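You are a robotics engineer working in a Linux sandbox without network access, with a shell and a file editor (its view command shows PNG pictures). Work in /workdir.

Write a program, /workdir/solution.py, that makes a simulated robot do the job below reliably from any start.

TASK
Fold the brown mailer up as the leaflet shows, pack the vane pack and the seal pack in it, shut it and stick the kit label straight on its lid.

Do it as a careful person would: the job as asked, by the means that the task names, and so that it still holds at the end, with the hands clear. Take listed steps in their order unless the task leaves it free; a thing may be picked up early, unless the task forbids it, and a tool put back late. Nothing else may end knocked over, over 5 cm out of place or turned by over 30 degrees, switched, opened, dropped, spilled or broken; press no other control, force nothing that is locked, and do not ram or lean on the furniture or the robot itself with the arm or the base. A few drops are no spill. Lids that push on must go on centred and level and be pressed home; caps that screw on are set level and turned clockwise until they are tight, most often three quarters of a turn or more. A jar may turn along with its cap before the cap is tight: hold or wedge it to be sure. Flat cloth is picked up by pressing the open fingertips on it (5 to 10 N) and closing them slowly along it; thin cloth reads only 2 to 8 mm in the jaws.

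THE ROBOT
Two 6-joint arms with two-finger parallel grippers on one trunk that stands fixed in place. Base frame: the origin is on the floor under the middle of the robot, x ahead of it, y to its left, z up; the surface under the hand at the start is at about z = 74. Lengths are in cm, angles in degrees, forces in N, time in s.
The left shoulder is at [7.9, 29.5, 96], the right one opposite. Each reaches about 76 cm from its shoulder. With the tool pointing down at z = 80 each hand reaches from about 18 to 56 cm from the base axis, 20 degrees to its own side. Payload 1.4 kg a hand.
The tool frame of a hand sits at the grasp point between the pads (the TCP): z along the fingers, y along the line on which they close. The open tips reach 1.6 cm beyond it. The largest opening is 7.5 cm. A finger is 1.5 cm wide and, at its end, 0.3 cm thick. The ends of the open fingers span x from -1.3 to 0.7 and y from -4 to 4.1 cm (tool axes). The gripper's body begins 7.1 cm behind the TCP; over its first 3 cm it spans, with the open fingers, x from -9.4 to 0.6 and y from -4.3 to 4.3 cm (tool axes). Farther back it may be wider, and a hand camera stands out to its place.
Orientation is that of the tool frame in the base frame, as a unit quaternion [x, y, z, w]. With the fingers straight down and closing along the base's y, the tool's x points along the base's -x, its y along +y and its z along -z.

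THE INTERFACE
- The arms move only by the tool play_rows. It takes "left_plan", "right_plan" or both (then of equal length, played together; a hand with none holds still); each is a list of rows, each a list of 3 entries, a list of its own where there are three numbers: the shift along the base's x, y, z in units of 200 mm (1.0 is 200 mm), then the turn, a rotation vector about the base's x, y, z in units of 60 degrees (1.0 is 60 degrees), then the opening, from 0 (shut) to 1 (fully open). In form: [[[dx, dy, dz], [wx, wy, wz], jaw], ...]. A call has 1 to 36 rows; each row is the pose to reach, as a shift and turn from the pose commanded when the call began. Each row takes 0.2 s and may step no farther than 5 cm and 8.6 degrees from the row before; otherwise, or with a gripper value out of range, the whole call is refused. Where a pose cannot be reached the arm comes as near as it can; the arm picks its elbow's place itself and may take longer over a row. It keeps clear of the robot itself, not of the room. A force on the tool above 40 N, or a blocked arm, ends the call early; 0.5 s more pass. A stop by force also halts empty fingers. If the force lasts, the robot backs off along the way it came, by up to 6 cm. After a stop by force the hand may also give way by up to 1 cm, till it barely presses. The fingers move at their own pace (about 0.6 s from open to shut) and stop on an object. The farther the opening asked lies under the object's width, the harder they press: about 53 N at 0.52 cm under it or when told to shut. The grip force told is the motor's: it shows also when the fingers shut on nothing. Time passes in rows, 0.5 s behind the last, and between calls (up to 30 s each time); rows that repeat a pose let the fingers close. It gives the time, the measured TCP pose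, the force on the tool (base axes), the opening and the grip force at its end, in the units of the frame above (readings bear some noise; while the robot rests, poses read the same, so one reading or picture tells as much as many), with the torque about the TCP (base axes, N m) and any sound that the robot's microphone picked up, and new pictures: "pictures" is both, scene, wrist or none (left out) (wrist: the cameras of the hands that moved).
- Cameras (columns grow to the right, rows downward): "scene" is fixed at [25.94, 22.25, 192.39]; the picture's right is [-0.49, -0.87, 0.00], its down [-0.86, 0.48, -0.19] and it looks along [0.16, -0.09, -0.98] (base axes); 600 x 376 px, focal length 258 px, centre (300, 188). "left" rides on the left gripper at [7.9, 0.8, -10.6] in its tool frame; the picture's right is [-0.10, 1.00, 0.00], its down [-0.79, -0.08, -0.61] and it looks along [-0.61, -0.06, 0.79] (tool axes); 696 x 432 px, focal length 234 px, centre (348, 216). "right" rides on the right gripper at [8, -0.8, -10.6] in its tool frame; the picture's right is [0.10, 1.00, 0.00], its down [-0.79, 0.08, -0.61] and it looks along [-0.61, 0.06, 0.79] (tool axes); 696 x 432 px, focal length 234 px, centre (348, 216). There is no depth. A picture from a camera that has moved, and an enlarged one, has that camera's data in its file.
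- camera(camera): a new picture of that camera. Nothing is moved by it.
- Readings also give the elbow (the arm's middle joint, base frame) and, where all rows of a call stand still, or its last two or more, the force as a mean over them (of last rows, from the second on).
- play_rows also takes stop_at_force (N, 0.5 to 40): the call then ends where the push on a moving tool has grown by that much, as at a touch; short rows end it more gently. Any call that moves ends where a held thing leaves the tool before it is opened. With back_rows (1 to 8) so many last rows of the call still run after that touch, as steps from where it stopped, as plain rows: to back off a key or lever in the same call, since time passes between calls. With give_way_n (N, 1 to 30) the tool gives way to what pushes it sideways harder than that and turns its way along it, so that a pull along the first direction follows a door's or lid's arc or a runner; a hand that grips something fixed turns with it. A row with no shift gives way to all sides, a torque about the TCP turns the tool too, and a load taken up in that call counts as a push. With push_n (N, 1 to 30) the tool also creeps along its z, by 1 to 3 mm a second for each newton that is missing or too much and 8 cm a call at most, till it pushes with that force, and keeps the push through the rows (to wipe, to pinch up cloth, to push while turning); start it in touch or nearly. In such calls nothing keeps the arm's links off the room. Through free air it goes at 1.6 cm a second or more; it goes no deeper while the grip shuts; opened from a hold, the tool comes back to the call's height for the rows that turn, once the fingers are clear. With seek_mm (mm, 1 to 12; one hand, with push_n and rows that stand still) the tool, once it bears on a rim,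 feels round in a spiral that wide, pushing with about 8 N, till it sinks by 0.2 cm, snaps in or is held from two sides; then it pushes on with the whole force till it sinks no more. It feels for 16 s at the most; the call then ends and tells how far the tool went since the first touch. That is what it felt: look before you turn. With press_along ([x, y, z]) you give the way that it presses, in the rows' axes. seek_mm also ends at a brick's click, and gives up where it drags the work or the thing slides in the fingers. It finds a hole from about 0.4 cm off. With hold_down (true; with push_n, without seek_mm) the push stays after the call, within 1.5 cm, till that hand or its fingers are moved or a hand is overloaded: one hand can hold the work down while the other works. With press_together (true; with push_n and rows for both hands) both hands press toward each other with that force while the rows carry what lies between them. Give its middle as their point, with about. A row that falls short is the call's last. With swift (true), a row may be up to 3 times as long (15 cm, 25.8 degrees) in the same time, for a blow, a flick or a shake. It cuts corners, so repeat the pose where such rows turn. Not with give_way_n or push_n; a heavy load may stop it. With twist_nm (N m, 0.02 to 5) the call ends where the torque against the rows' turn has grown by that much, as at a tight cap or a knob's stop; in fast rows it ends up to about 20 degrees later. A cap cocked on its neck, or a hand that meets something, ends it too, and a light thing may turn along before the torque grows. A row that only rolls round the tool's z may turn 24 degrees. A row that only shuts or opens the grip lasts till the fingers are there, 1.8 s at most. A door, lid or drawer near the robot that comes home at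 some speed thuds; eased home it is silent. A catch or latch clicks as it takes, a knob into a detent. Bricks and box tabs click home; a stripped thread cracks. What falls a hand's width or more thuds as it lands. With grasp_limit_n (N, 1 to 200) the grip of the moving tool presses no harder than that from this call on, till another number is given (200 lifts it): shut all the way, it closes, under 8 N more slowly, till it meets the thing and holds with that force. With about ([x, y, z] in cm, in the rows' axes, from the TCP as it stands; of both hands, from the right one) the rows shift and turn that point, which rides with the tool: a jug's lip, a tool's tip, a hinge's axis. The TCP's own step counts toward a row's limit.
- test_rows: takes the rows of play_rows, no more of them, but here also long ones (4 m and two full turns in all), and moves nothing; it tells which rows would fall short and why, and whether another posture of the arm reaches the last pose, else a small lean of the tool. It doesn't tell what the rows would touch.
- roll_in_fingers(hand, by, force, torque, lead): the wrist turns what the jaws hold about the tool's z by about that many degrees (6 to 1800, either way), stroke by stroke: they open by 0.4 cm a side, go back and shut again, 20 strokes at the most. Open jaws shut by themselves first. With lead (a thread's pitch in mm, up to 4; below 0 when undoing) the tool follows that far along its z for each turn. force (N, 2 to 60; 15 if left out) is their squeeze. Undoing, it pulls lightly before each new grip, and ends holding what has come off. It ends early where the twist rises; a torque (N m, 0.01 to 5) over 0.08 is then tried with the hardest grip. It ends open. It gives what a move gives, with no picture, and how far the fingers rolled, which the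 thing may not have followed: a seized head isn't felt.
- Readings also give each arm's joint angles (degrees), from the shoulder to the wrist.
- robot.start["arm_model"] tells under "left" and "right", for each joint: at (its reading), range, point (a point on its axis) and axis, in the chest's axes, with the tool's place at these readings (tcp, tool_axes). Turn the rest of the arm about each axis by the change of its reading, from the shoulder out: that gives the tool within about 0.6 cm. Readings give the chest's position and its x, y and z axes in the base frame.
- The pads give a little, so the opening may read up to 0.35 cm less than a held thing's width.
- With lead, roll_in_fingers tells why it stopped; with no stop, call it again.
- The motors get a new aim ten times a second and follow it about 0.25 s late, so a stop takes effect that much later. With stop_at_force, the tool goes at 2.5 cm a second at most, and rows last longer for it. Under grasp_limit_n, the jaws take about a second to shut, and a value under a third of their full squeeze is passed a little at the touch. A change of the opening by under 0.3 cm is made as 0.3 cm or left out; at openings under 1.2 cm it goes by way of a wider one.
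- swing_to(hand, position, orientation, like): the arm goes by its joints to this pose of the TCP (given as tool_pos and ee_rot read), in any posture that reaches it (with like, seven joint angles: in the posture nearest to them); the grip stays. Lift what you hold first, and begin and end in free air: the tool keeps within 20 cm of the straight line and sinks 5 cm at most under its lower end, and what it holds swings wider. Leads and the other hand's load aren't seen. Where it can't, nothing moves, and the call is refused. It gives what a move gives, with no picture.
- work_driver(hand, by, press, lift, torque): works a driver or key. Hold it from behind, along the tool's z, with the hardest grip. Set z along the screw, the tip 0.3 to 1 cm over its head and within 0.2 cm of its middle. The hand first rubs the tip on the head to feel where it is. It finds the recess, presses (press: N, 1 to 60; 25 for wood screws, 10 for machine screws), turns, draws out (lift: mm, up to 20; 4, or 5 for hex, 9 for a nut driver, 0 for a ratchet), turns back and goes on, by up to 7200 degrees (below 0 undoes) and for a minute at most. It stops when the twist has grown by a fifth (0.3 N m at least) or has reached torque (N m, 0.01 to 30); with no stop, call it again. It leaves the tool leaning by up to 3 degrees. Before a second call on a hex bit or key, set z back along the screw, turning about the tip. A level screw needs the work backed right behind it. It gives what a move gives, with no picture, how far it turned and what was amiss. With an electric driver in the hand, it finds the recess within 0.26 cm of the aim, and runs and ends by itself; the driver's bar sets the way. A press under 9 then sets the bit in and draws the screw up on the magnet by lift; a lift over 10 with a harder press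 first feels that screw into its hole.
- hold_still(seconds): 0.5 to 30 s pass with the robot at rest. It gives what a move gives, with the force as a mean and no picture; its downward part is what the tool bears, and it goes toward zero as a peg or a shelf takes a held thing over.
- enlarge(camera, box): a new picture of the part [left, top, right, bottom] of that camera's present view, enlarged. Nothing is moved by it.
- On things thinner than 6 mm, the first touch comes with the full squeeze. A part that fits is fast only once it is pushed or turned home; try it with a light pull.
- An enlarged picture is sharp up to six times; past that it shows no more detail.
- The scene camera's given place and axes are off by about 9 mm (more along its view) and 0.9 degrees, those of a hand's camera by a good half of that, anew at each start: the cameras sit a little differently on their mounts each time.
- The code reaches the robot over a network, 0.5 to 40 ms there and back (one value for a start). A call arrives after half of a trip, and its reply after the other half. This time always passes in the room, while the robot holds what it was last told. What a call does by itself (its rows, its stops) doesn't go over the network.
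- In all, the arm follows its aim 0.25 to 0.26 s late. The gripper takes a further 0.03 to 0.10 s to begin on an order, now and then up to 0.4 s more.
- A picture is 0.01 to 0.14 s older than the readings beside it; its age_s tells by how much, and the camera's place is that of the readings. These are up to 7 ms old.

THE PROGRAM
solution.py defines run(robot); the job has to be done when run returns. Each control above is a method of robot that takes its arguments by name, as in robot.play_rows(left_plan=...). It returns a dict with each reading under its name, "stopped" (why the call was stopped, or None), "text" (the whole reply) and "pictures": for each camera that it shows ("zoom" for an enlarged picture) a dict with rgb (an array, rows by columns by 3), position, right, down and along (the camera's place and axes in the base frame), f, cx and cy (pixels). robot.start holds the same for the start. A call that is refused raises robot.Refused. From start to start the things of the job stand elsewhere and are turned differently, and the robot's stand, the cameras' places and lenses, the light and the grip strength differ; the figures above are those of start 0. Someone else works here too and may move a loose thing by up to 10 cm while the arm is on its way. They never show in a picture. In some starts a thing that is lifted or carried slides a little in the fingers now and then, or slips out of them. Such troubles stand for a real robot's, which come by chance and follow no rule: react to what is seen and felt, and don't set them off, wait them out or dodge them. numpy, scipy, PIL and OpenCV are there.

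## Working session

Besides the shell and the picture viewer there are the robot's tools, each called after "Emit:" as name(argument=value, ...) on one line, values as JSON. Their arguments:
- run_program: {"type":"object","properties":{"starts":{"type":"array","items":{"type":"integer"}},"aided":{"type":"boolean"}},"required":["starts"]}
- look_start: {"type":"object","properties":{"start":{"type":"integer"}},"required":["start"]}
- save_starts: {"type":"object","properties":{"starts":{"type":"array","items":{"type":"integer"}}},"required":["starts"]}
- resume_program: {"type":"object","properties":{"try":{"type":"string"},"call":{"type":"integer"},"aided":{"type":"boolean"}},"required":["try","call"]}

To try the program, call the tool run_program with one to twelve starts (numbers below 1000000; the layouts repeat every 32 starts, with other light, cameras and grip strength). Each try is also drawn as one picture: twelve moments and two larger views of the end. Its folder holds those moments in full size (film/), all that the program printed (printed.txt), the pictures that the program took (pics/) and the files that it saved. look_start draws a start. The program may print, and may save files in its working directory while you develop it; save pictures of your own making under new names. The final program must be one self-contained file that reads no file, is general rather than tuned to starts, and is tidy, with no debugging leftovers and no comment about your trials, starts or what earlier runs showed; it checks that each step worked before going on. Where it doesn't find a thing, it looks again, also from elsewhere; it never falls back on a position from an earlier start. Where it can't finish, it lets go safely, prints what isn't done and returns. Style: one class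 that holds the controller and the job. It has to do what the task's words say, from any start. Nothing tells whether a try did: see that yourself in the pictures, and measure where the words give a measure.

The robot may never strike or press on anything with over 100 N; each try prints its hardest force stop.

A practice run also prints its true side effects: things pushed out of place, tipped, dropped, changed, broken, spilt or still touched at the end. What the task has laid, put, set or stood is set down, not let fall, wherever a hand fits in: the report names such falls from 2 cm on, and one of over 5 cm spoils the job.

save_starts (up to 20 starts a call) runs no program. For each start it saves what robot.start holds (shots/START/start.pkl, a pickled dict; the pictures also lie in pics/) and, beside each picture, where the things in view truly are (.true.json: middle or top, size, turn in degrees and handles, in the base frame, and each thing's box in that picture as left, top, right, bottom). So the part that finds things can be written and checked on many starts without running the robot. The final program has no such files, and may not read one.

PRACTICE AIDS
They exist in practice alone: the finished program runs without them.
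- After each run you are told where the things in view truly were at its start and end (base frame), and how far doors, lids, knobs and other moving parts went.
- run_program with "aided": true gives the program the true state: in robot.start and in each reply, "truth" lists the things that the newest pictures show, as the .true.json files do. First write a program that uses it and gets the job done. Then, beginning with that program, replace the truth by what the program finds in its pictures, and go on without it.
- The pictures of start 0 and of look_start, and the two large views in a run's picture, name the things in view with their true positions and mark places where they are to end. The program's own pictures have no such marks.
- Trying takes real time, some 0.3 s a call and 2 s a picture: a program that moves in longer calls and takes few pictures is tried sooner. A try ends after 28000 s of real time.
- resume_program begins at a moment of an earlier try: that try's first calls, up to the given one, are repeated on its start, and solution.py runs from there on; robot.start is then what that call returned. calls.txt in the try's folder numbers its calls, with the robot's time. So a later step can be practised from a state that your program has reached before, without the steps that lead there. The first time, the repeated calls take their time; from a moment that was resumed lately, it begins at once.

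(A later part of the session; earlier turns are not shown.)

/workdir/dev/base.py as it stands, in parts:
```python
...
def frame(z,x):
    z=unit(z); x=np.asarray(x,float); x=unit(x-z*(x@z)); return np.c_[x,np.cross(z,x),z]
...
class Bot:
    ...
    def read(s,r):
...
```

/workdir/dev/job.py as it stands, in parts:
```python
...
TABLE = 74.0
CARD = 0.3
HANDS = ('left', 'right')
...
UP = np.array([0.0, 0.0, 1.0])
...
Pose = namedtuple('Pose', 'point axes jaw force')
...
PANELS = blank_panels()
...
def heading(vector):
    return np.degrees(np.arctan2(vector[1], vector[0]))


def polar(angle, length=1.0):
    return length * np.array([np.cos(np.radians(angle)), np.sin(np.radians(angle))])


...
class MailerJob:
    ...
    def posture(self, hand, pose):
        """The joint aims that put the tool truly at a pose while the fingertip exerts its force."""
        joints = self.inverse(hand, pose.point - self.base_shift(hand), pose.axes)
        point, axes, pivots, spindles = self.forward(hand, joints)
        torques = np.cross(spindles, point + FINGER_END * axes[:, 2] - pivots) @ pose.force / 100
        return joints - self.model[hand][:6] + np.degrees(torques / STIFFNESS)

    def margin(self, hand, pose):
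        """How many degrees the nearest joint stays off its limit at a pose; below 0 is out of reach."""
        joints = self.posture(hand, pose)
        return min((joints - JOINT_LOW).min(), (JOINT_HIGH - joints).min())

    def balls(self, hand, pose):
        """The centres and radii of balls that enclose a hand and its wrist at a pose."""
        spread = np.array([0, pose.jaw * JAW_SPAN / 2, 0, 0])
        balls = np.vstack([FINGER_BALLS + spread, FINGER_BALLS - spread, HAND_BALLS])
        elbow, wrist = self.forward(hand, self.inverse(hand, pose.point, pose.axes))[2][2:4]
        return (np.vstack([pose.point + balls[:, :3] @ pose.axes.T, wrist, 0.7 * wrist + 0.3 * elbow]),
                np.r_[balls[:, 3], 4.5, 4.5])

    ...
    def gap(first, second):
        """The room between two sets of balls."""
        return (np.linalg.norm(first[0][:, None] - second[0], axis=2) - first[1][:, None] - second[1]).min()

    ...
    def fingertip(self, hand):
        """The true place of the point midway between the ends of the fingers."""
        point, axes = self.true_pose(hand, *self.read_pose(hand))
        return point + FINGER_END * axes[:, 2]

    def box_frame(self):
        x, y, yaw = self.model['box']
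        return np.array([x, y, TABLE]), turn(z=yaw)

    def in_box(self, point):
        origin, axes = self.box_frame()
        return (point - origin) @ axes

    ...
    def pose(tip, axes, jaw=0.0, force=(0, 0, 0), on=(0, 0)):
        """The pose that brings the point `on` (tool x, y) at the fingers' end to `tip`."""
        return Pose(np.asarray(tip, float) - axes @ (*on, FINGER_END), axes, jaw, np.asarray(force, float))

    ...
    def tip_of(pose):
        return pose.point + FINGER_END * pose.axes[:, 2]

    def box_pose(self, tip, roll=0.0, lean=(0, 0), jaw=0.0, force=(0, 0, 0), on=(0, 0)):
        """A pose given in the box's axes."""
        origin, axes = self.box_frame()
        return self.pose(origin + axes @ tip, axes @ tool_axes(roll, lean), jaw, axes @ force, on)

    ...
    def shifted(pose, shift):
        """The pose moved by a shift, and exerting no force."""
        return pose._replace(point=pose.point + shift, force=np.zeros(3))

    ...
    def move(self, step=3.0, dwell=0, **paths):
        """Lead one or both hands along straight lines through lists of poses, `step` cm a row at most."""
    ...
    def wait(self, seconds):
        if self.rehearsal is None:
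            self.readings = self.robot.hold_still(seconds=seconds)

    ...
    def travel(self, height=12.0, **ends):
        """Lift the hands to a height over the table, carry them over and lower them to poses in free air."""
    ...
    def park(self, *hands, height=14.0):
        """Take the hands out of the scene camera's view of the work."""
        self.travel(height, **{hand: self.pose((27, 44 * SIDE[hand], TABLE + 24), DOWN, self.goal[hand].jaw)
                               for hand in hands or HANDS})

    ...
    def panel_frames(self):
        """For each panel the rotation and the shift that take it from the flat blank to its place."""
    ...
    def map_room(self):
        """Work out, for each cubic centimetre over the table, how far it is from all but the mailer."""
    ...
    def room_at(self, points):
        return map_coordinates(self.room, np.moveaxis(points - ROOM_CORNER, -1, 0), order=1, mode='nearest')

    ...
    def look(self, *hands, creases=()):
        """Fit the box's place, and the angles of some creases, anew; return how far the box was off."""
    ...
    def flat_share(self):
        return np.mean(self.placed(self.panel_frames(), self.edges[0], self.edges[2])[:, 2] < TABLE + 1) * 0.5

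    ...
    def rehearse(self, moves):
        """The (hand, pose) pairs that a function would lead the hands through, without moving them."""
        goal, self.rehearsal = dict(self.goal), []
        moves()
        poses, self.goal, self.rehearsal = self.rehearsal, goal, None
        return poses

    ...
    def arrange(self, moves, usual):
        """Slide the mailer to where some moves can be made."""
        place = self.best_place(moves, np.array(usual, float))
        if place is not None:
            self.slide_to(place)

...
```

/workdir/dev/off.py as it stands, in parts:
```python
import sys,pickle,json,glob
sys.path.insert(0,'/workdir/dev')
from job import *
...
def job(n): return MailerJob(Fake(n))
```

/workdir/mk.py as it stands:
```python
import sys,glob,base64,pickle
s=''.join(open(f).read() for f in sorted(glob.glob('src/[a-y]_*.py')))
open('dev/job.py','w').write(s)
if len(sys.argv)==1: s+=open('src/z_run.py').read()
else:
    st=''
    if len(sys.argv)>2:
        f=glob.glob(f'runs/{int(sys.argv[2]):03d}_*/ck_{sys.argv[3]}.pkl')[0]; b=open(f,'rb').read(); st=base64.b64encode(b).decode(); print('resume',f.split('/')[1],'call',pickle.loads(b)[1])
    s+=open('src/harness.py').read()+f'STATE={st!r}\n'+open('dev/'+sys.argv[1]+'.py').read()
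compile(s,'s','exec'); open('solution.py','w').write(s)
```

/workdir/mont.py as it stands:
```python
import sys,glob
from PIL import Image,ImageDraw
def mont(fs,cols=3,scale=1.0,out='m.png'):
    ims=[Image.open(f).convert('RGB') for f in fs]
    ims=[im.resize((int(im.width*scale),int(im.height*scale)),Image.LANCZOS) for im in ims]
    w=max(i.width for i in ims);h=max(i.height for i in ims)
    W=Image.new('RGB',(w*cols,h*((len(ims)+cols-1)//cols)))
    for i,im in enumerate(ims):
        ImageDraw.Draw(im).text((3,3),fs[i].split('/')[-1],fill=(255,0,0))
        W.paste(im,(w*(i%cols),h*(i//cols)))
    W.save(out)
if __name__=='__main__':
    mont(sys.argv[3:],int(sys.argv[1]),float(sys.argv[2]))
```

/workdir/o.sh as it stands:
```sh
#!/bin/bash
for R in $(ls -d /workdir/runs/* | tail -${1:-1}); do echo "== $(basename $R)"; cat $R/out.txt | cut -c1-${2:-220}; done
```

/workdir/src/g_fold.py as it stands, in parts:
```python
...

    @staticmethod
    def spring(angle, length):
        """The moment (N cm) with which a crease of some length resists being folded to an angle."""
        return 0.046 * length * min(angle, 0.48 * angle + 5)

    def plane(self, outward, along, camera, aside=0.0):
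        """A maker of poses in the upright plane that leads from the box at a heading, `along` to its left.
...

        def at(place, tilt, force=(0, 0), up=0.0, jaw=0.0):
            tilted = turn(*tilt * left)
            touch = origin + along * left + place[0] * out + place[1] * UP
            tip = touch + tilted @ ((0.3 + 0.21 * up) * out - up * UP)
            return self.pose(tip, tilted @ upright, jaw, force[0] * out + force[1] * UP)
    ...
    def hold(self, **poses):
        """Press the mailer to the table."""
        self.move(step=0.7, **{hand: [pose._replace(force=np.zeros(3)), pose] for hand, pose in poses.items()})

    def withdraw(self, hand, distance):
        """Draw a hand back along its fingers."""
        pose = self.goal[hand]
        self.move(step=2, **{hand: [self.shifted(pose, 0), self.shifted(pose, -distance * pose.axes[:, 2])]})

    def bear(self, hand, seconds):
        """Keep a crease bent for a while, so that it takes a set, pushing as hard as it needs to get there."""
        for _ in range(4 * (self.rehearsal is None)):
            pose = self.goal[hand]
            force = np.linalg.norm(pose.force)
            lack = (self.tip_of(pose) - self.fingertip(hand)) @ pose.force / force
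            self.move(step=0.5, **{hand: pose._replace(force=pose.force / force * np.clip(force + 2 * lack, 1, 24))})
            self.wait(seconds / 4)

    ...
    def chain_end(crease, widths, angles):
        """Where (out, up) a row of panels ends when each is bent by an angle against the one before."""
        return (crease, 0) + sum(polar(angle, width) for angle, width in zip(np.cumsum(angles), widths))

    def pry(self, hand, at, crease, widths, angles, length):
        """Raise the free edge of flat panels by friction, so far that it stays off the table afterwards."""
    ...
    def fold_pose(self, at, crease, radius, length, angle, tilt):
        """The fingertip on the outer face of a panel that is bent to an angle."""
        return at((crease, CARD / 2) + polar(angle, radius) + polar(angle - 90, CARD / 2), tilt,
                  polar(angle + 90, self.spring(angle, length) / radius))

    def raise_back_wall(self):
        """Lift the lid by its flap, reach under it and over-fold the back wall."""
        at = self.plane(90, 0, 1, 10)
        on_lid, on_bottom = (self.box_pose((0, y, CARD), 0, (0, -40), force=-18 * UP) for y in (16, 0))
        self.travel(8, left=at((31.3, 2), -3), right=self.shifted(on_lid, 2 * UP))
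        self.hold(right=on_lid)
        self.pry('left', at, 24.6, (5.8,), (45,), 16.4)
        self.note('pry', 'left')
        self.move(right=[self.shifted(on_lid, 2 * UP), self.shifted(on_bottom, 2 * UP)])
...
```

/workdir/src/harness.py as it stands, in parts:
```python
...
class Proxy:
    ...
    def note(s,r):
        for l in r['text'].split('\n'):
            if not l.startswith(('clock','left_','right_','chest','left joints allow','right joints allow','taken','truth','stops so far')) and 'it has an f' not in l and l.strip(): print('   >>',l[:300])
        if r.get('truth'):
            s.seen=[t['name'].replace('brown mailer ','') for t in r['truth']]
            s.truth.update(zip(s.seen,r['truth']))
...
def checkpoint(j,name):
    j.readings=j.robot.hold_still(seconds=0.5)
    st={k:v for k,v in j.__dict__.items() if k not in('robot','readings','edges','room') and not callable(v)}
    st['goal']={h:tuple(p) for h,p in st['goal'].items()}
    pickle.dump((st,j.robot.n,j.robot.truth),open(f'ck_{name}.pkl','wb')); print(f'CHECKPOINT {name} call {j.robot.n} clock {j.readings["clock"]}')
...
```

```bash
cd /workdir; ./o.sh
```

```text
== 041_start5
186 #121 pried flap=42 box [36.7, 0.1] -1.0 tilt 0 l [-0.18 28.95  4.07] want [-0.   28.97  4.23] F [-2.48  7.67  1.4 ] w 0.0
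189 #123 pry flap=21 box [36.7, 0.1] -1.0 tilt 0 l [-0.12 32.3   3.05] want [ 0.  32.2  3. ] F [ 0.3  0.1 -1.9] w 0.0
197 #127 ramp flap=21 box [36.7, 0.1] -1.0 tilt 0 l [-0.04 29.25  0.35] want [ 0.   29.21  0.29] F [-2.48 -2.03  2.1 ] w 0.0
198 #129 (27.5, 4) back=4 lid=4 flap=24 box [36.7, 0.1] -1.0 tilt 0 l [-0.01 28.12  3.53] want [-0.   27.67  3.75] F [ 2.15  4.72 -2.1 ] w 0.0
199 #131 (24.5, 8) back=12 lid=10 flap=26 box [36.7, 0.1] -1.0 tilt 0 l [ 0.05 25.18  7.36] want [-0.   24.61  7.72] F [ 2.55  5.03 -2.9 ] w 0.0
201 #133 (19, 9) lid=51 flap=22 box [36.7, -0.1] -1.0 tilt 0 l [ 0.51 19.68  9.45] want [-0.   19.11  8.72] F [3.12 8.23 0.8 ] w 0.0
202 #135 (15.5, 9) back=12 lid=53 flap=21 box [36.7, -0.1] -1.0 tilt 0 l [ 0.02 15.91  8.68] want [-0.   15.61  8.72] F [ 4.75  5.25 -4.1 ] w 0.0
203 #137 (14.5, 5) back=8 lid=46 flap=21 box [36.7, -0.1] -1.0 tilt 0 l [ 0.21 15.05  4.46] want [ 0.   14.61  4.72] F [1.25 4.41 1.4 ] w 0.0
204 #139 (12.5, 2) back=6 lid=40 flap=21 box [36.7, -0.2] -1.0 tilt 0 l [ 0.29 12.99  1.38] want [ 0.   12.61  1.72] F [-2.03  3.38  4.1 ] w 0.0
   >> stopped in row 3 (right hand): the force on the tool passed its limit at 40 N (the readings are from after the stop); the commanded pose is now the measured one
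EXC RuntimeError('a move was cut short (stopped in row 3 (right hand): the force on the tool passed its limit at 40 N (the readings are from after the stop); the commanded pose is now the measured one)') [('experiment', 
real 49 cpu 1
```

```bash
cd /workdir; python - <<'E'
s=open('src/g_fold.py').read()
i=s.index("    def raise_back_wall")
s=s[:i]+'''    def raise_lid(self):
        """Pry the flap up, pinch it and draw the lid upright, taut, so that it is the back wall that bends."""
        at = self.plane(90, 0, 1, 10)
        on_lid, on_bottom = (self.box_pose((0, y, CARD), 0, (0, -40), force=-18 * UP) for y in (16, 3))
        self.travel(8, left=at((31.3, 2), -3), right=self.shifted(on_lid, 2 * UP))
        self.hold(right=on_lid)
        self.pry('left', at, 24.6, (5.8,), (45,), 16.4)
        self.move(right=[self.shifted(on_lid, 2 * UP), self.shifted(on_bottom, 2 * UP)])
        self.hold(right=on_bottom)

        def drawn(angle, pull=10, jaw=0.0, beyond=0.0):
            end = self.chain_end(6.15, (6.5, 14.7 + beyond), (angle, 0.2 * angle))
            force = polar(1.15 * angle, pull) + polar(1.15 * angle + 90, self.spring(angle, 19) / 21 * (pull > 0))
            return at(end, min(90 - 1.2 * angle, 60), force, jaw=jaw, face=0)

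        self.move(step=1.5, left=[at((33, 2.5), 60, jaw=0.45, face=0), at((31, 2.1), 60, jaw=0.45, face=0), at((27.4, 2), 60, jaw=0.45, face=0)])
        self.note('around', 'left')
        self.move(dwell=4, left=self.goal['left']._replace(jaw=0.0))
        self.note('pinched', 'left')
        self.move(step=1.5, left=[drawn(angle) for angle in range(10, 41, 10)])
        self.note('40', 'left', 'right')
        self.move(step=1.5, left=[drawn(angle) for angle in range(50, 71, 10)])
        self.wait(6)
        self.note('70', 'left', 'right')
        self.move(step=1.5, left=[drawn(60, 6), drawn(50, 3), drawn(40, 0)])
        self.move(dwell=2, left=drawn(40, 0, 0.6))
        self.move(left=drawn(40, 0, 0.6, 6))
        self.note('let go', 'left')

    def raise_back_wall(self):
        """Reach in under the lid and over-fold the back wall."""
        at = self.plane(90, 0, 1, 10)
        on_bottom = self.box_pose((0, 0, CARD), 0, (0, -40), force=-18 * UP)
        self.move(left=[at((30, 10), 60), at((28, 3), 68)], right=[self.shifted(self.goal['right'], 2 * UP), self.shifted(on_bottom, 2 * UP)])
        self.hold(right=on_bottom)

        def bent(angle):
            return self.fold_pose(at, 6.15, 4.8, 19, angle, np.clip(135 - angle, 10, 68))

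        self.move(step=2, left=[at((16, 2), 68)])
        self.note('16', 'left')
        self.move(step=1, left=[at((11, 2), 68), bent(45)])
        self.note('under', 'left')
        self.move(step=0.8, left=[bent(angle) for angle in range(55, 86, 10)])
        self.note('85', 'left')
        self.move(step=0.8, left=[bent(angle) for angle in range(95, 126, 10)])
        self.note('125', 'left')
        self.withdraw('right', 14)
        self.travel(0, right=self.shifted(self.goal['right'], self.box_frame()[1] @ (0, -10, 8)))
        self.note('alone', 'left')
        self.move(step=0.8, left=[bent(angle) for angle in range(135, 156, 10)])
        self.note('155', 'left')
        self.bear('left', 12)
        self.note('borne', 'left')
        self.move(step=1, left=[bent(angle)._replace(force=bent(angle).force * (angle - 85) / 100) for angle in range(145, 84, -10)]
                  + [at((11, 6), 45), at((16, 12), 30)])
        self.note('done', 'left')
'''
s=s.replace("up=0.0, jaw=0.0):","up=0.0, jaw=0.0, face=1):").replace("((0.3 + 0.21 * up) * out - up * UP)","(face * (0.3 + 0.21 * up) * out - up * UP)")
open('src/g_fold.py','w').write(s)
E
cat > dev/x6.py <<'E'
def experiment(j):
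    j.raise_lid(); checkpoint(j,'lid'); j.raise_back_wall(); checkpoint(j,'back')
E
python mk.py x6 35 C
```

```text
resume 035_start5 call 115
```

Emit:
resume_program(try="035_start5", call=115, aided=true)

```text
start 5: the program ran to its end; ended at 259 s after 50 calls; force stops 0; side effects: none; picture: runs/042_start5/film.png
truly, at the start (base frame, cm): brown mailer middle [38.9, -1.4, 74.1], turned -93.0 degrees; vane pack middle [37.3, 35.7, 74.9], turned -81.0 degrees; brown mailer inside top [39.3, -1.4, 74.3], turned -93.0 degrees; seal pack middle [53.7, 22.4, 74.8], turned 74.0 degrees; kit label middle [55.7, -31.2, 81.5], turned -119.0 degrees; brown mailer right front ear middle [29.1, -13.2, 74.1], turned to -0.0 degrees (shut 90.0, open 0.0); brown mailer right outer wall middle [38.3, -14.4, 74.1], turned to 0.0 degrees (shut 90.0, open 0.0); brown mailer right wall top middle [38.2, -18.0, 74.1], turned to 0.0 degrees (shut 90.0, open 0.0); brown mailer front wall middle [29.6, -0.9, 74.1], turned to 0.0 degrees (shut 90.0, open 0.0); brown mailer right inner wall middle [38.0, -21.5, 74.1], turned to 0.0 degrees (shut 90.0, open 0.0); brown mailer right back ear middle [47.6, -14.0, 74.1], turned to 0.0 degrees (shut 90.0, open 0.0); brown mailer back wall middle [48.3, -1.8, 74.1], turned to -0.0 degrees (shut 90.0, open 0.0); brown mailer left front ear middle [30.2, 11.3, 74.1], turned to -0.0 degrees (shut 90.0, open 0.0); brown mailer left outer wall middle [39.5, 11.7, 74.1], turned to 0.0 degrees (shut 90.0, open 0.0); brown mailer right lid wing middle [57.1, -13.3, 74.1], turned to 0.0 degrees (shut 90.0, open 0.0); brown mailer lid middle [57.5, -2.2, 74.1], turned to -0.0 degrees (shut 90.0, open 0.0)
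truly, at the end (base frame, cm): brown mailer middle [35.9, -10.1, 74.1], turned -10.0 degrees; vane pack middle [28.5, 54.1, 74.9], turned -180.0 degrees; brown mailer inside top [36.0, -9.7, 74.3], turned -10.0 degrees; seal pack middle [39.8, 54.2, 74.8], turned 0.0 degrees; kit label middle [55.7, -31.2, 81.5], turned -119.0 degrees; brown mailer tuck flap middle [38.6, 4.9, 93.4], turned to 13.3 degrees (shut 90.0, open 0.0); brown mailer lid middle [38.0, 1.6, 85.3], turned to 1.0 degrees (shut 90.0, open 0.0); brown mailer left lid wing middle [27.1, 3.6, 85.3], turned to 0.2 degrees (shut 90.0, open 0.0); brown mailer front wall middle [34.3, -19.3, 74.2], turned to 0.1 degrees (shut 90.0, open 0.0); brown mailer right lid wing middle [49.0, -0.3, 85.3], turned to 0.1 degrees (shut 90.0, open 0.0); brown mailer back wall middle [37.3, -2.5, 77.0], turned to 62.3 degrees (shut 90.0, open 0.0); brown mailer right front ear middle [46.4, -21.3, 74.2], turned to 0.1 degrees (shut 90.0, open 0.0); brown mailer left back ear middle [25.2, -0.5, 76.9], turned to 0.1 degrees (shut 90.0, open 0.0); brown mailer left front ear middle [22.3, -17.1, 74.2], turned to 0.1 degrees (shut 90.0, open 0.0); brown mailer right outer wall middle [48.8, -12.4, 74.1], turned to -0.0 degrees (shut 90.0, open 0.0); brown mailer right back ear middle [49.3, -4.7, 76.9], turned to 0.0 degrees (shut 90.0, open 0.0)
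truly, parts that move: brown mailer right front ear turns from 90 (shut) to 0 (open) degrees: -0 at the start, -0 to 0.1 on the way, 0.1 at the end; brown mailer right outer wall turns from 90 (shut) to 0 (open) degrees: 0 at the start, 0 to 0 on the way, -0 at the end; brown mailer right wall top turns from 90 (shut) to 0 (open) degrees: 0 at the start, 0 to 0.4 on the way, 0.3 at the end; brown mailer front wall turns from 90 (shut) to 0 (open) degrees: 0 at the start, 0 to 0.1 on the way, 0.1 at the end; brown mailer right inner wall turns from 90 (shut) to 0 (open) degrees: 0 at the start, 0 to 0 on the way, -0 at the end; brown mailer right back ear turns from 90 (shut) to 0 (open) degrees: 0 at the start, 0 to 0.1 on the way, 0 at the end; brown mailer back wall turns from 90 (shut) to 0 (open) degrees: -0 at the start, -0 to 132.3 on the way, 62.3 at the end; brown mailer left front ear turns from 90 (shut) to 0 (open) degrees: -0 at the start, -0 to 0.1 on the way, 0.1 at the end
```

```bash
cd /workdir; ./o.sh
```

```text
== 042_start5
186 #121 pried flap=41 box [36.6, 0.0] -1.0 tilt 0 l [-0.15 28.97  3.97] want [-0.   28.97  4.23] F [-1.29  8.69  1.9 ] w 0.0
196 #126 around flap=20 box [36.6, 0.0] -1.0 tilt 0 l [ 0.04 27.41  2.08] want [-0.  27.4  2. ] F [ 1.58  1.62 -2.2 ] w 3.41
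198 #128 pinched lid=1 flap=27 box [36.6, 0.0] -1.0 tilt 0 l [ 0.02 27.29  2.21] want [-0.  27.4  2. ] F [1.09 0.71 0.  ] w 0.2
201 #130 40 back=38 lid=8 flap=5 box [36.6, 0.2] -1.0 tilt 0 l [ 0.33 21.94 15.1 ] want [ 0.   20.97 15.1 ] F [ 3.19  0.93 -5.3 ] w 0.2 r [-0.33  2.97  0.25] want [-0.   3.   0.3] F [ 0.9   0.11 17.7 ] w 0.0
210 #133 70 back=75 lid=6 flap=3 box [36.5, 0.4] 1.0 tilt 0 l [ 0.36 10.24 21.47] want [-0.    9.91 20.73] F [ 2.49  1.03 -5.4 ] w 0.22 r [-0.45  3.05  0.26] want [-0.   3.   0.3] F [-0.21  1.1  16.  ] w 0.0
216 #137 let go back=36 flap=11 box [36.5, 0.4] 0.0 tilt 0 l [-0.11 24.96 19.6 ] want [-0.   24.98 19.56] F [-5.95 -4.66 -2.2 ] w 4.53
CHECKPOINT lid call 138 clock 217.0
223 #142 16 back=36 flap=11 box [36.5, 0.3] 0.0 tilt 0 l [-0.05 16.03  1.73] want [-0.   16.11  1.72] F [ 1.98  1.62 -2.6 ] w 0.0
225 #144 under back=51 flap=11? box [36.5, 0.3] 0.0 tilt 0 l [-0.06  9.5   3.89] want [-0.    9.76  3.16] F [ 1.68  1.82 -3.7 ] w 0.0
227 #146 85 back=94 flap=11? box [36.5, 0.3] 0.0 tilt 0 l [0.09 6.3  5.02] want [0.   6.91 4.69] F [-1.23  3.29 -5.6 ] w 0.0
229 #148 125 back=132 lid=-12 flap=11? box [36.5, 0.3] 0.0 tilt 0 l [0.21 2.9  4.29] want [0.   3.82 4.12] F [-4.91 10.85  4.7 ] w 0.0
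234 #151 alone back=84 lid=2 flap=12 box [35.9, -8.2] -4.0 tilt 0 l [0.28 0.58 4.84] want [0.   3.82 4.12] F [-3.03  3.17  1.9 ] w 0.0
236 #153 155 back=86 lid=3 flap=13 box [35.9, -9.1] -6.0 tilt 0 l [-1.42  1.32  0.45] want [0.   2.16 2.26] F [1.5  0.22 3.1 ] w 0.0
253 #162 borne back=81 lid=2 flap=13 box [35.9, -10.0] -10.0 tilt 0 l [-0.55  2.1   1.68] want [0.   2.16 2.26] F [-0.39 -1.4  -0.9 ] w 0.0
258 #164 done back=62 flap=13 box [35.9, -10.1] -10.0 tilt 0 l [-0.01 16.3  11.96] want [-0.   16.26 11.85] F [-1.5   0.28 -4.  ] w 0.0
CHECKPOINT back call 165 clock 259.1
real 120 cpu 1
```

```bash
cd /workdir; python - <<'E'
s=open('src/g_fold.py').read()
i=s.index("    def raise_back_wall")
s=s[:i]+'''    def raise_back_wall(self):
        """Reach in under the lid and over-fold the back wall."""
        at = self.plane(90, 0, 1, 10)
        on_bottom = self.box_pose((0, -3.5, CARD), 0, (0, -52), force=-18 * UP)
        self.move(left=[at((30, 10), 60), at((28, 3), 68)], right=[self.shifted(self.goal['right'], 2 * UP), self.shifted(on_bottom, 2 * UP)])
        self.hold(right=on_bottom)

        def bent(angle, share=1.0):
            return self.fold_pose(at, 6.15, 4.8, 19 * share, angle, np.clip(140 - angle, 25, 68))

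        self.move(step=2, left=[at((16, 2), 68)])
        self.move(step=1, left=[at((11, 2), 68), bent(45, 0.5)])
        self.note('under', 'left')
        self.move(step=0.8, left=[bent(angle) for angle in range(55, 86, 10)])
        self.note('85', 'left')
        self.move(step=0.8, left=[bent(angle) for angle in range(95, 126, 10)])
        self.note('125', 'left')
        self.move(step=0.8, left=[bent(angle) for angle in (135, 145)])
        self.note('145', 'left', 'right')
        self.bear('left', 16)
        self.note('borne', 'left')
        self.move(step=1.2, left=[bent(angle, (angle - 85) / 80) for angle in range(135, 84, -10)] + [at((12, 6), 50), at((18, 12), 30)])
        self.note('done', 'left')
        self.withdraw('right', 10)
        self.wait(20)
        self.note('later', 'left')
'''
s=s.replace("""                  polar(angle + 90, self.spring(angle, length) / radius))""","""                  (polar(angle + 90) - polar(angle, 0.5)) * self.spring(angle, length) / radius)""")
s=s.replace("""            force = np.linalg.norm(pose.force)
            lack = (self.tip_of(pose) - self.fingertip(hand)) @ pose.force / force
""","""            force = np.linalg.norm(pose.force)
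            lack = (self.tip_of(pose) - self.fingertip(hand)) @ pose.force / force
""")
open('src/g_fold.py','w').write(s)
E
cat > dev/x6.py <<'E'
def experiment(j):
    j.raise_back_wall(); checkpoint(j,'back')
E
python mk.py x6 42 lid
```

```text
resume 042_start5 call 138
```

Emit:
resume_program(try="042_start5", call=138, aided=true)

```text
start 5: the program ran to its end; ended at 281 s after 26 calls; force stops 0; side effects: none; picture: runs/043_start5/film.png
truly, at the start (base frame, cm): brown mailer middle [38.9, -1.4, 74.1], turned -93.0 degrees; vane pack middle [37.3, 35.7, 74.9], turned -81.0 degrees; brown mailer inside top [39.3, -1.4, 74.3], turned -93.0 degrees; seal pack middle [53.7, 22.4, 74.8], turned 74.0 degrees; kit label middle [55.7, -31.2, 81.5], turned -119.0 degrees; brown mailer right front ear middle [29.1, -13.2, 74.1], turned to -0.0 degrees (shut 90.0, open 0.0); brown mailer right outer wall middle [38.3, -14.4, 74.1], turned to 0.0 degrees (shut 90.0, open 0.0); brown mailer right wall top middle [38.2, -18.0, 74.1], turned to 0.0 degrees (shut 90.0, open 0.0); brown mailer front wall middle [29.6, -0.9, 74.1], turned to 0.0 degrees (shut 90.0, open 0.0); brown mailer right inner wall middle [38.0, -21.5, 74.1], turned to 0.0 degrees (shut 90.0, open 0.0); brown mailer right back ear middle [47.6, -14.0, 74.1], turned to 0.0 degrees (shut 90.0, open 0.0); brown mailer back wall middle [48.3, -1.8, 74.1], turned to -0.0 degrees (shut 90.0, open 0.0); brown mailer left front ear middle [30.2, 11.3, 74.1], turned to -0.0 degrees (shut 90.0, open 0.0); brown mailer left outer wall middle [39.5, 11.7, 74.1], turned to 0.0 degrees (shut 90.0, open 0.0); brown mailer right lid wing middle [57.1, -13.3, 74.1], turned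 to 0.0 degrees (shut 90.0, open 0.0); brown mailer lid middle [57.5, -2.2, 74.1], turned to -0.0 degrees (shut 90.0, open 0.0)
truly, at the end (base frame, cm): brown mailer middle [36.3, 0.1, 74.1], turned 0.0 degrees; brown mailer inside top [36.3, 0.5, 74.3], turned 0.0 degrees; seal pack middle [39.8, 54.2, 74.8], turned 0.0 degrees; kit label middle [55.7, -31.2, 81.5], turned -119.0 degrees; brown mailer front wall middle [36.2, -9.2, 74.2], turned to 0.1 degrees (shut 90.0, open 0.0); brown mailer lid middle [36.4, 7.9, 86.5], turned to 0.5 degrees (shut 90.0, open 0.0); brown mailer tuck flap middle [36.4, 8.4, 95.4], turned to 12.9 degrees (shut 90.0, open 0.0); brown mailer right front ear middle [48.5, -9.2, 74.2], turned to 0.0 degrees (shut 90.0, open 0.0); brown mailer left front ear middle [24.0, -9.0, 74.2], turned to 0.1 degrees (shut 90.0, open 0.0); brown mailer right lid wing middle [47.5, 7.8, 86.6], turned to 0.1 degrees (shut 90.0, open 0.0); brown mailer left lid wing middle [25.2, 8.0, 86.6], turned to 0.2 degrees (shut 90.0, open 0.0); brown mailer back wall middle [36.4, 6.7, 77.4], turned to 82.3 degrees (shut 90.0, open 0.0); brown mailer right outer wall middle [49.4, 0.0, 74.2], turned to 0.0 degrees (shut 90.0, open 0.0); brown mailer left outer wall middle [23.2, 0.2, 74.2], turned to 0.0 degrees (shut 90.0, open 0.0); brown mailer right back ear middle [48.6, 6.6, 77.2], turned to -0.9 degrees (shut 90.0, open 0.0); brown mailer left back ear middle [24.1, 6.8, 77.2], turned to -0.9 degrees (shut 90.0, open 0.0)
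truly, parts that move: brown mailer right front ear turns from 90 (shut) to 0 (open) degrees: -0 at the start, -0 to -0 on the way, 0 at the end; brown mailer right outer wall turns from 90 (shut) to 0 (open) degrees: 0 at the start, 0 to 0 on the way, 0 at the end; brown mailer right wall top turns from 90 (shut) to 0 (open) degrees: 0 at the start, 0 to 0.4 on the way, 0.3 at the end; brown mailer front wall turns from 90 (shut) to 0 (open) degrees: 0 at the start, 0 to 0.1 on the way, 0.1 at the end; brown mailer right inner wall turns from 90 (shut) to 0 (open) degrees: 0 at the start, 0 to 0 on the way, -0 at the end; brown mailer right back ear turns from 90 (shut) to 0 (open) degrees: 0 at the start, -14.2 to 0.1 on the way, -0.9 at the end; brown mailer back wall turns from 90 (shut) to 0 (open) degrees: -0 at the start, -0 to 141.7 on the way, 82.3 at the end; brown mailer left front ear turns from 90 (shut) to 0 (open) degrees: -0 at the start, -0 to 0.1 on the way, 0.1 at the end
```

```bash
cd /workdir; ./o.sh
```

```text
== 043_start5
225 #143 under back=44 flap=11? box [36.3, 0.1] 0.0 tilt 0 l [-0.14  9.6   3.32] want [-0.    9.76  3.16] F [2.58 1.83 0.  ] w 0.0
227 #145 85 back=83 flap=11? box [36.3, 0.1] 0.0 tilt 0 l [-0.21  6.89  4.07] want [0.   6.89 4.67] F [ 1.55  4.62 -6.  ] w 0.0
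230 #147 125 back=131 flap=11? box [36.3, 0.1] 0.0 tilt 0 l [-0.11  3.98  3.12] want [0.   3.79 4.04] F [5.38 1.56 3.7 ] w 0.0
231 #149 145 back=140 flap=13 lbe=-9 rbe=-9 box [36.3, 0.1] 0.0 tilt 0 l [-0.29  3.68  2.42] want [0.   2.58 2.9 ] F [ 0.77  3.41 14.6 ] w 0.0 r [-0.22 -3.45  0.24] want [ 0.  -3.5  0.3] F [-0.41  1.   16.3 ] w 0.0
252 #158 borne back=141 flap=13 lbe=-14 rbe=-14 box [36.3, 0.1] 0.0 tilt 0 l [-0.24  3.61  2.48] want [0.   2.58 2.9 ] F [-0.33  2.9   9.9 ] w 0.0
257 #160 done back=82 flap=13 box [36.3, 0.1] 0.0 tilt 0 l [-0.12 18.4  11.93] want [-0.   18.26 11.85] F [-0.2 -0.4 -1.5] w 0.0
280 #163 later back=82 flap=13 box [36.3, 0.1] 0.0 tilt 0 l [-0.03 18.42 11.97] want [-0.   18.26 11.85] F [ 0.61 -0.59  0.  ] w 0.0
CHECKPOINT back call 164 clock 280.5
real 52 cpu 1
```

```bash
cd /workdir; cat dev/off.py; cat > dev/chk.py <<'E'
import sys,pickle,glob; sys.path.insert(0,'/workdir/dev')
from off import *
from job import *
np.set_printoptions(precision=2,suppress=True,linewidth=200)
def load(run,name,start=5):
    j=job(start); st=pickle.load(open(glob.glob(f'/workdir/runs/{run:03d}_*/ck_{name}.pkl')[0],'rb'))[0]
    j.__dict__.update(st); j.goal={h:Pose(*v) for h,v in j.goal.items()}; j.map_room(); j.note=lambda *a,**k:None
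    return j
def setup(j,box=None,**ang):
    if box is not None: j.model['box']=np.array(box,float)
    for k,v in ang.items():
        for n in PANELS:
            if n==k.replace('_',' ') or n.endswith(' '+k.replace('_',' ')): j.model[n]=np.array([float(v)])
def dense(j,names):
    pts=[];fr=j.panel_frames()
    for i,(n,p) in enumerate(PANELS.items()):
        if n in names:
            o=np.array(p.outline,np.float32); g=np.stack(np.meshgrid(np.arange(-24,24,.5),np.arange(-14,31,.5)),-1).reshape(-1,2)
            g=[(x,y,.15) for x,y in g if cv2.pointPolygonTest(o,(float(x),float(y)),False)>=0]
            pts.append(np.array(g)@fr[0][i].T+fr[1][i])
    return np.concatenate(pts)
def check(j,f,obst=(),verbose=True):
    seq=j.rehearse(f); cur={}; out=[]
    P=dense(j,obst) if obst else None
    for h,p in seq:
        cur[h]=p; g=j.gap(*[j.balls(k,cur[k]) for k in HANDS]) if len(cur)==2 else 99
        c,r=j.balls(h,p); o=j.gap((c,r),(P,np.zeros(len(P)))) if obst else 99
        out.append((j.margin(h,p),g,(j.room_at(c)-r).min(),o,(c[6:,2]-r[6:]).min()-TABLE))
        if verbose: print(h[0],j.in_box(j.tip_of(p)),'margin gap room card table',np.array(out[-1]),j.posture(h,p).round())
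    return np.min(out,0)
E
cat > dev/t5.py <<'E'
from chk import *
j=load(43,'back'); setup(j,(41,0,-90),back=88)
for px,aside,hx,hy,hl,hly in [(-3,15,3,1.5,45,0),(-3,25,4,1.5,45,0),(-3,25,5,2,45,-5),(-4,25,6,2,40,-5),(-3,30,3,2,50,-5),(-2.5,30,2,2,55,-5),(-3,20,4,2,55,-5)]:
    def f():
        at=j.plane(-90,px,-1,aside)
        j.move(right=j.box_pose((hx,hy,CARD),180,(hl,hly),force=-18*UP))
        j.move(left=[at((12.65,0),-3,(-13,-4)),at((10.7,4.6),-25,(-7,-7)),at((13,.4),45)]+[j.fold_pose(at,6.15,5,19,a,t) for a,t in((45,50),(90,45),(120,40),(140,35))])
    print(px,aside,hx,hy,hl,hly,check(j,f,('back','lid','flap','left wing','right wing','left back ear','right back ear'),px==-3 and aside==15))
E
python mk.py x6 >/dev/null; cd dev; python t5.py
```

```text
import sys,pickle,json,glob
sys.path.insert(0,'/workdir/dev')
from job import *
from PIL import Image
np.set_printoptions(precision=2,suppress=True,linewidth=200)
class Fake:
    def __init__(s,n):
        s.start=pickle.load(open(f'/workdir/shots/{n}/start.pkl','rb'))
    def camera(s,camera): return s.start
def job(n): return MailerJob(Fake(n))
r [3.  1.5 0.3] margin gap room card table [53.29 99.   11.1   0.22  0.77] [ 24.  51. 106.  17. -35. -56.]
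l [ -3.   -12.95   0.02] margin gap room card table [57.61  6.56  6.17 13.76  7.22] [-50.  30. 117.   4.   4.  40.]
l [ -3.   -10.97   4.73] margin gap room card table [46.59  1.42 11.58  4.96 11.03] [-40.  42.  92.  41.  23.  49.]
l [ -3.   -13.21   0.19] margin gap room card table [32.32 14.94 -9.26 19.12  4.27] [-77.  34. 143. -33. -37.  29.]
l [-3.   -9.98  3.35] margin gap room card table [32.42 11.76 -7.2  16.05  6.67] [-72.  29. 143. -37. -41.  39.]
l [-3.   -6.51  4.94] margin gap room card table [36.28  8.85 -1.52 12.59  9.02] [-63.  25. 139. -28. -32.  43.]
l [-3.   -4.01  4.36] margin gap room card table [40.12  6.55  2.18 10.02  9.14] [-57.  28. 135. -20. -22.  44.]
l [-3.   -2.66  3.31] margin gap room card table [43.45  4.6   4.75  8.58  8.72] [-53.  31. 132. -12. -15.  44.]
-3 15 3 1.5 45 0 [32.32  1.42 -9.26  0.22  0.77]
-3 25 4 1.5 45 0 [22.64  3.77 -9.16  0.22  0.77]
-3 25 5 2 45 -5 [22.64  4.25 -9.16  1.19  0.74]
-4 25 6 2 40 -5 [20.38  4.91 -9.16  1.22  1.97]
-3 30 3 2 50 -5 [18.69  4.58 -8.91  1.16 -0.52]
-2.5 30 2 2 55 -5 [19.78  4.37 -8.91  1.12 -1.79]
-3 20 4 2 55 -5 [27.21  4.51 -9.24  1.12 -1.79]
```

```bash
cd /workdir; python - <<'E'
s=open('src/g_fold.py').read()
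a=s.index("    def bear("); b=s.index("    @staticmethod\n    def chain_end")
s=s[:a]+'''    def hinge(self, name):
        """A point of a panel's crease and the axis about which it folds, in the base frame."""
        panel = PANELS[name]
        axes, shift = (frames[list(PANELS).index(panel.parent)] for frames in self.panel_frames())
        return shift + axes @ (*panel.crease, CARD / 2), axes @ (panel.outward[1], -panel.outward[0], 0)

    def bear(self, hand, name, bent, angle, seconds):
        """Hold a panel at an angle until its crease has taken a set; `bent` gives the hand's pose for an angle."""
        if self.rehearsal is not None:
            return
        point, axis = self.hinge(name)
        aim = angle
        for pause in (0.5, 0.5, 0.1 * seconds, 0.2 * seconds, 0.3 * seconds):
            self.wait(pause)
            got, wanted = (np.cross(axis, tip - point) for tip in (self.fingertip(hand), self.tip_of(bent(angle))))
            aim = np.clip(aim + heading((got @ wanted, np.cross(got, wanted) @ axis)), angle - 30, angle + 25)
            self.move(step=0.5, **{hand: bent(aim)})
            self.note(f'bear {aim:.0f}', hand)
        self.wait(0.4 * seconds)

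'''+s[b:]
s=s.replace("polar(angle, 0.5))","polar(angle, 0.2))")
s=s.replace("""(135, 145)])
        self.note('145', 'left', 'right')
        self.bear('left', 16)
        self.note('borne', 'left')
""","""(135, 139)])
        self.bear('left', 'back', bent, 139, 50)
""").replace("""        self.wait(20)
        self.note('later', 'left')
""","""        self.model['back'][0], self.model['flap'][0] = 88, 12
""")
s=s.replace("""        self.note('85', 'left')
        self.move(step=0.8, left=[bent(angle) for angle in range(95, 126, 10)])
        self.note('125', 'left')
        self.move(step=0.8, left=[bent(angle) for angle in (135, 139)])""","""        self.move(step=0.8, left=[bent(angle) for angle in range(95, 140, 11)])""")
s+='''
    def raise_front_wall(self):
        """Pry the front wall up and over-fold it."""
        at = self.plane(-90, -3, -1, 25)
        hold = self.box_pose((5, 2, CARD), 180, (42, -5), force=-22 * UP)
        self.travel(28, left=at((13.6, 2), -3), right=self.shifted(hold, 2 * UP))
        self.hold(right=hold)
        self.pry('left', at, 6.15, (6.5,), (45,), 19)
        self.note('pry', 'left', 'right')

        def bent(angle, share=1.0):
            return self.fold_pose(at, 6.15, 5, 19 * share, angle, np.interp(angle, (75, 120), (22, 35)))

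        self.move(step=1, left=[at((13.5, 2.2), 12, up=1.5)] + [
            at((6.15, 0) + polar(angle, 6.5), tilt, polar(angle + 90, 0.14 * (angle - 20)) - polar(angle, press), up=1.5)
            for angle, tilt, press in ((20, 12, 3), (20, 12, 8), (30, 12, 8), (40, 12, 6), (50, 14, 4), (60, 17, 3), (70, 20, 2))])
        self.note('70', 'left', 'right')
        self.move(step=0.8, left=[bent(angle) for angle in range(79, 110, 10)])
        self.note('109', 'left', 'right')
        self.move(step=0.8, left=[bent(angle) for angle in range(119, 140, 10)])
        self.bear('left', 'front', bent, 139, 50)
        self.move(step=1.2, left=[bent(angle, (angle - 85) / 80) for angle in range(135, 84, -10)] + [at((9, 6), 20), at((9, 10), 10)])
        self.note('done', 'left')
        self.withdraw('right', 10)
        self.model['front'][0] = 88
'''
open('src/g_fold.py','w').write(s)
E
cat > dev/x6.py <<'E'
def experiment(j):
    j.raise_back_wall(); j.park(height=28); print('look',j.look(),j.model['box'],sum(j.matched.values()),j.flat_share()*len(j.edges[0])); checkpoint(j,'back')
    o=j.slide
    def sl(g): o(g); j.note(f'slid {j.model["box"]}')
    j.slide=sl
    j.arrange(j.raise_front_wall,(41,0,-90)); print(j.model['box']); checkpoint(j,'A')
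    j.raise_front_wall(); checkpoint(j,'front')
E
python mk.py x6 42 lid
```

```text
resume 042_start5 call 138
```

Emit:
resume_program(try="042_start5", call=138, aided=true)

```text
start 5: the program ran to its end; ended at 309 s after 35 calls; force stops 0; side effects: none; picture: runs/044_start5/film.png
truly, at the start (base frame, cm): brown mailer middle [38.9, -1.4, 74.1], turned -93.0 degrees; vane pack middle [37.3, 35.7, 74.9], turned -81.0 degrees; brown mailer inside top [39.3, -1.4, 74.3], turned -93.0 degrees; seal pack middle [53.7, 22.4, 74.8], turned 74.0 degrees; kit label middle [55.7, -31.2, 81.5], turned -119.0 degrees; brown mailer right front ear middle [29.1, -13.2, 74.1], turned to -0.0 degrees (shut 90.0, open 0.0); brown mailer right outer wall middle [38.3, -14.4, 74.1], turned to 0.0 degrees (shut 90.0, open 0.0); brown mailer right wall top middle [38.2, -18.0, 74.1], turned to 0.0 degrees (shut 90.0, open 0.0); brown mailer front wall middle [29.6, -0.9, 74.1], turned to 0.0 degrees (shut 90.0, open 0.0); brown mailer right inner wall middle [38.0, -21.5, 74.1], turned to 0.0 degrees (shut 90.0, open 0.0); brown mailer right back ear middle [47.6, -14.0, 74.1], turned to 0.0 degrees (shut 90.0, open 0.0); brown mailer back wall middle [48.3, -1.8, 74.1], turned to -0.0 degrees (shut 90.0, open 0.0); brown mailer left front ear middle [30.2, 11.3, 74.1], turned to -0.0 degrees (shut 90.0, open 0.0); brown mailer left outer wall middle [39.5, 11.7, 74.1], turned to 0.0 degrees (shut 90.0, open 0.0); brown mailer right lid wing middle [57.1, -13.3, 74.1], turned to 0.0 degrees (shut 90.0, open 0.0); brown mailer lid middle [57.5, -2.2, 74.1], turned to -0.0 degrees (shut 90.0, open 0.0)
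truly, at the end (base frame, cm): brown mailer middle [36.3, 0.1, 74.1], turned 0.0 degrees; vane pack middle [28.5, 54.1, 74.9], turned -180.0 degrees; brown mailer inside top [36.3, 0.5, 74.3], turned 0.0 degrees; seal pack middle [39.8, 54.2, 74.8], turned 0.0 degrees; kit label middle [55.7, -31.2, 81.5], turned -119.0 degrees; brown mailer tuck flap middle [36.3, 8.5, 95.3], turned to 12.8 degrees (shut 90.0, open 0.0); brown mailer right lid wing middle [47.5, 7.9, 86.6], turned to 0.1 degrees (shut 90.0, open 0.0); brown mailer left lid wing middle [25.2, 8.1, 86.6], turned to 0.2 degrees (shut 90.0, open 0.0); brown mailer lid middle [36.3, 8.0, 86.5], turned to 0.6 degrees (shut 90.0, open 0.0); brown mailer right back ear middle [48.6, 6.6, 77.2], turned to -1.0 degrees (shut 90.0, open 0.0); brown mailer right outer wall middle [49.4, 0.0, 74.2], turned to 0.0 degrees (shut 90.0, open 0.0); brown mailer right front ear middle [48.4, -9.3, 74.2], turned to 0.0 degrees (shut 90.0, open 0.0); brown mailer right wall top middle [53.0, 0.0, 74.2], turned to 0.3 degrees (shut 90.0, open 0.0); brown mailer right inner wall middle [56.5, -0.1, 74.2], turned to -0.0 degrees (shut 90.0, open 0.0); brown mailer back wall middle [36.3, 6.7, 77.4], turned to 81.7 degrees (shut 90.0, open 0.0); brown mailer front wall middle [36.2, -9.3, 74.2], turned to 0.1 degrees (shut 90.0, open 0.0)
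truly, parts that move: brown mailer right front ear turns from 90 (shut) to 0 (open) degrees: -0 at the start, -0 to -0 on the way, 0 at the end; brown mailer right outer wall turns from 90 (shut) to 0 (open) degrees: 0 at the start, 0 to 0 on the way, 0 at the end; brown mailer right wall top turns from 90 (shut) to 0 (open) degrees: 0 at the start, 0 to 0.3 on the way, 0.3 at the end; brown mailer front wall turns from 90 (shut) to 0 (open) degrees: 0 at the start, 0 to 0.1 on the way, 0.1 at the end; brown mailer right inner wall turns from 90 (shut) to 0 (open) degrees: 0 at the start, 0 to 0 on the way, -0 at the end; brown mailer right back ear turns from 90 (shut) to 0 (open) degrees: 0 at the start, -11.6 to 0.1 on the way, -1 at the end; brown mailer back wall turns from 90 (shut) to 0 (open) degrees: -0 at the start, -0 to 140.4 on the way, 81.7 at the end; brown mailer left front ear turns from 90 (shut) to 0 (open) degrees: -0 at the start, -0 to 0.1 on the way, 0.1 at the end
```

```bash
cd /workdir; ./o.sh
```

```text
== 044_start5
225 #143 under back=45 flap=13? box [36.3, 0.2] 0.0 tilt 0 l [0.01 9.65 3.44] want [-0.    9.76  3.16] F [ 0.79  1.21 -2.2 ] w 0.0
232 #148 bear 140 back=140 flap=13 lbe=-10 rbe=-10 box [36.3, 0.1] 0.0 tilt 0 l [0.1  2.95 3.14] want [-0.    2.87  3.25] F [1.05 4.81 8.7 ] w 0.0
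234 #151 bear 139 back=140 flap=13 lbe=-11 rbe=-11 box [36.3, 0.1] 0.0 tilt 0 l [0.11 2.94 3.18] want [0.   2.93 3.32] F [1.25 4.81 7.8 ] w 0.0
240 #154 bear 138 back=140 flap=13 lbe=-11 rbe=-11 box [36.3, 0.1] 0.0 tilt 0 l [0.14 2.91 3.2 ] want [-0.    2.98  3.37] F [5.09 1.15 5.6 ] w 0.0
251 #157 bear 137 back=140 flap=13 lbe=-12 rbe=-12 box [36.3, 0.1] 0.0 tilt 0 l [0.15 2.92 3.19] want [-0.    3.04  3.44] F [-0.05  4.7   5.4 ] w 0.0
267 #160 bear 136 back=140 flap=13 lbe=-11 rbe=-11 box [36.3, 0.1] 0.0 tilt 0 l [0.13 2.93 3.22] want [0.   3.08 3.47] F [-1.45  4.39  4.4 ] w 0.0
293 #163 done back=82 flap=13 box [36.3, 0.1] 0.0 tilt 0 l [-0.09 18.33 11.89] want [-0.   18.26 11.85] F [ 1.5  -0.08 -1.3 ] w 0.0
look 1.9991195023519905 [36.02  1.85  0.15] 169 303.5
CHECKPOINT back call 172 clock 302.8
place [ 43.   0. -90.] 2.57297943877398
   >> left hand out of reach, approached as far as the arm can: row 15 (row 15: the arm would meet the other arm; short by 1.8 cm and 0.0 degrees)
   >> the right forearm leant on something, up to 6 N
EXC RuntimeError('a move was cut short (out of reach)') [('experiment', 1149), ('arrange', 858), ('slide_to', 816), ('sl', 1147), ('slide', 793), ('travel', 358), ('move', 281), ('play', 297)]
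real 89 cpu 4
```

```bash
cd /workdir; ls runs/044_start5/pics | tail -5; python mont.py 2 1.3 $(ls runs/044_start5/pics/*zoom.png | tail -1) $(ls runs/044_start5/pics/*left.png | tail -1)
```

```text
206_scene.png
207_scene.json
207_scene.png
208_zoom.json
208_zoom.pngls: cannot access 'runs/044_start5/pics/*left.png': No such file or directory
```

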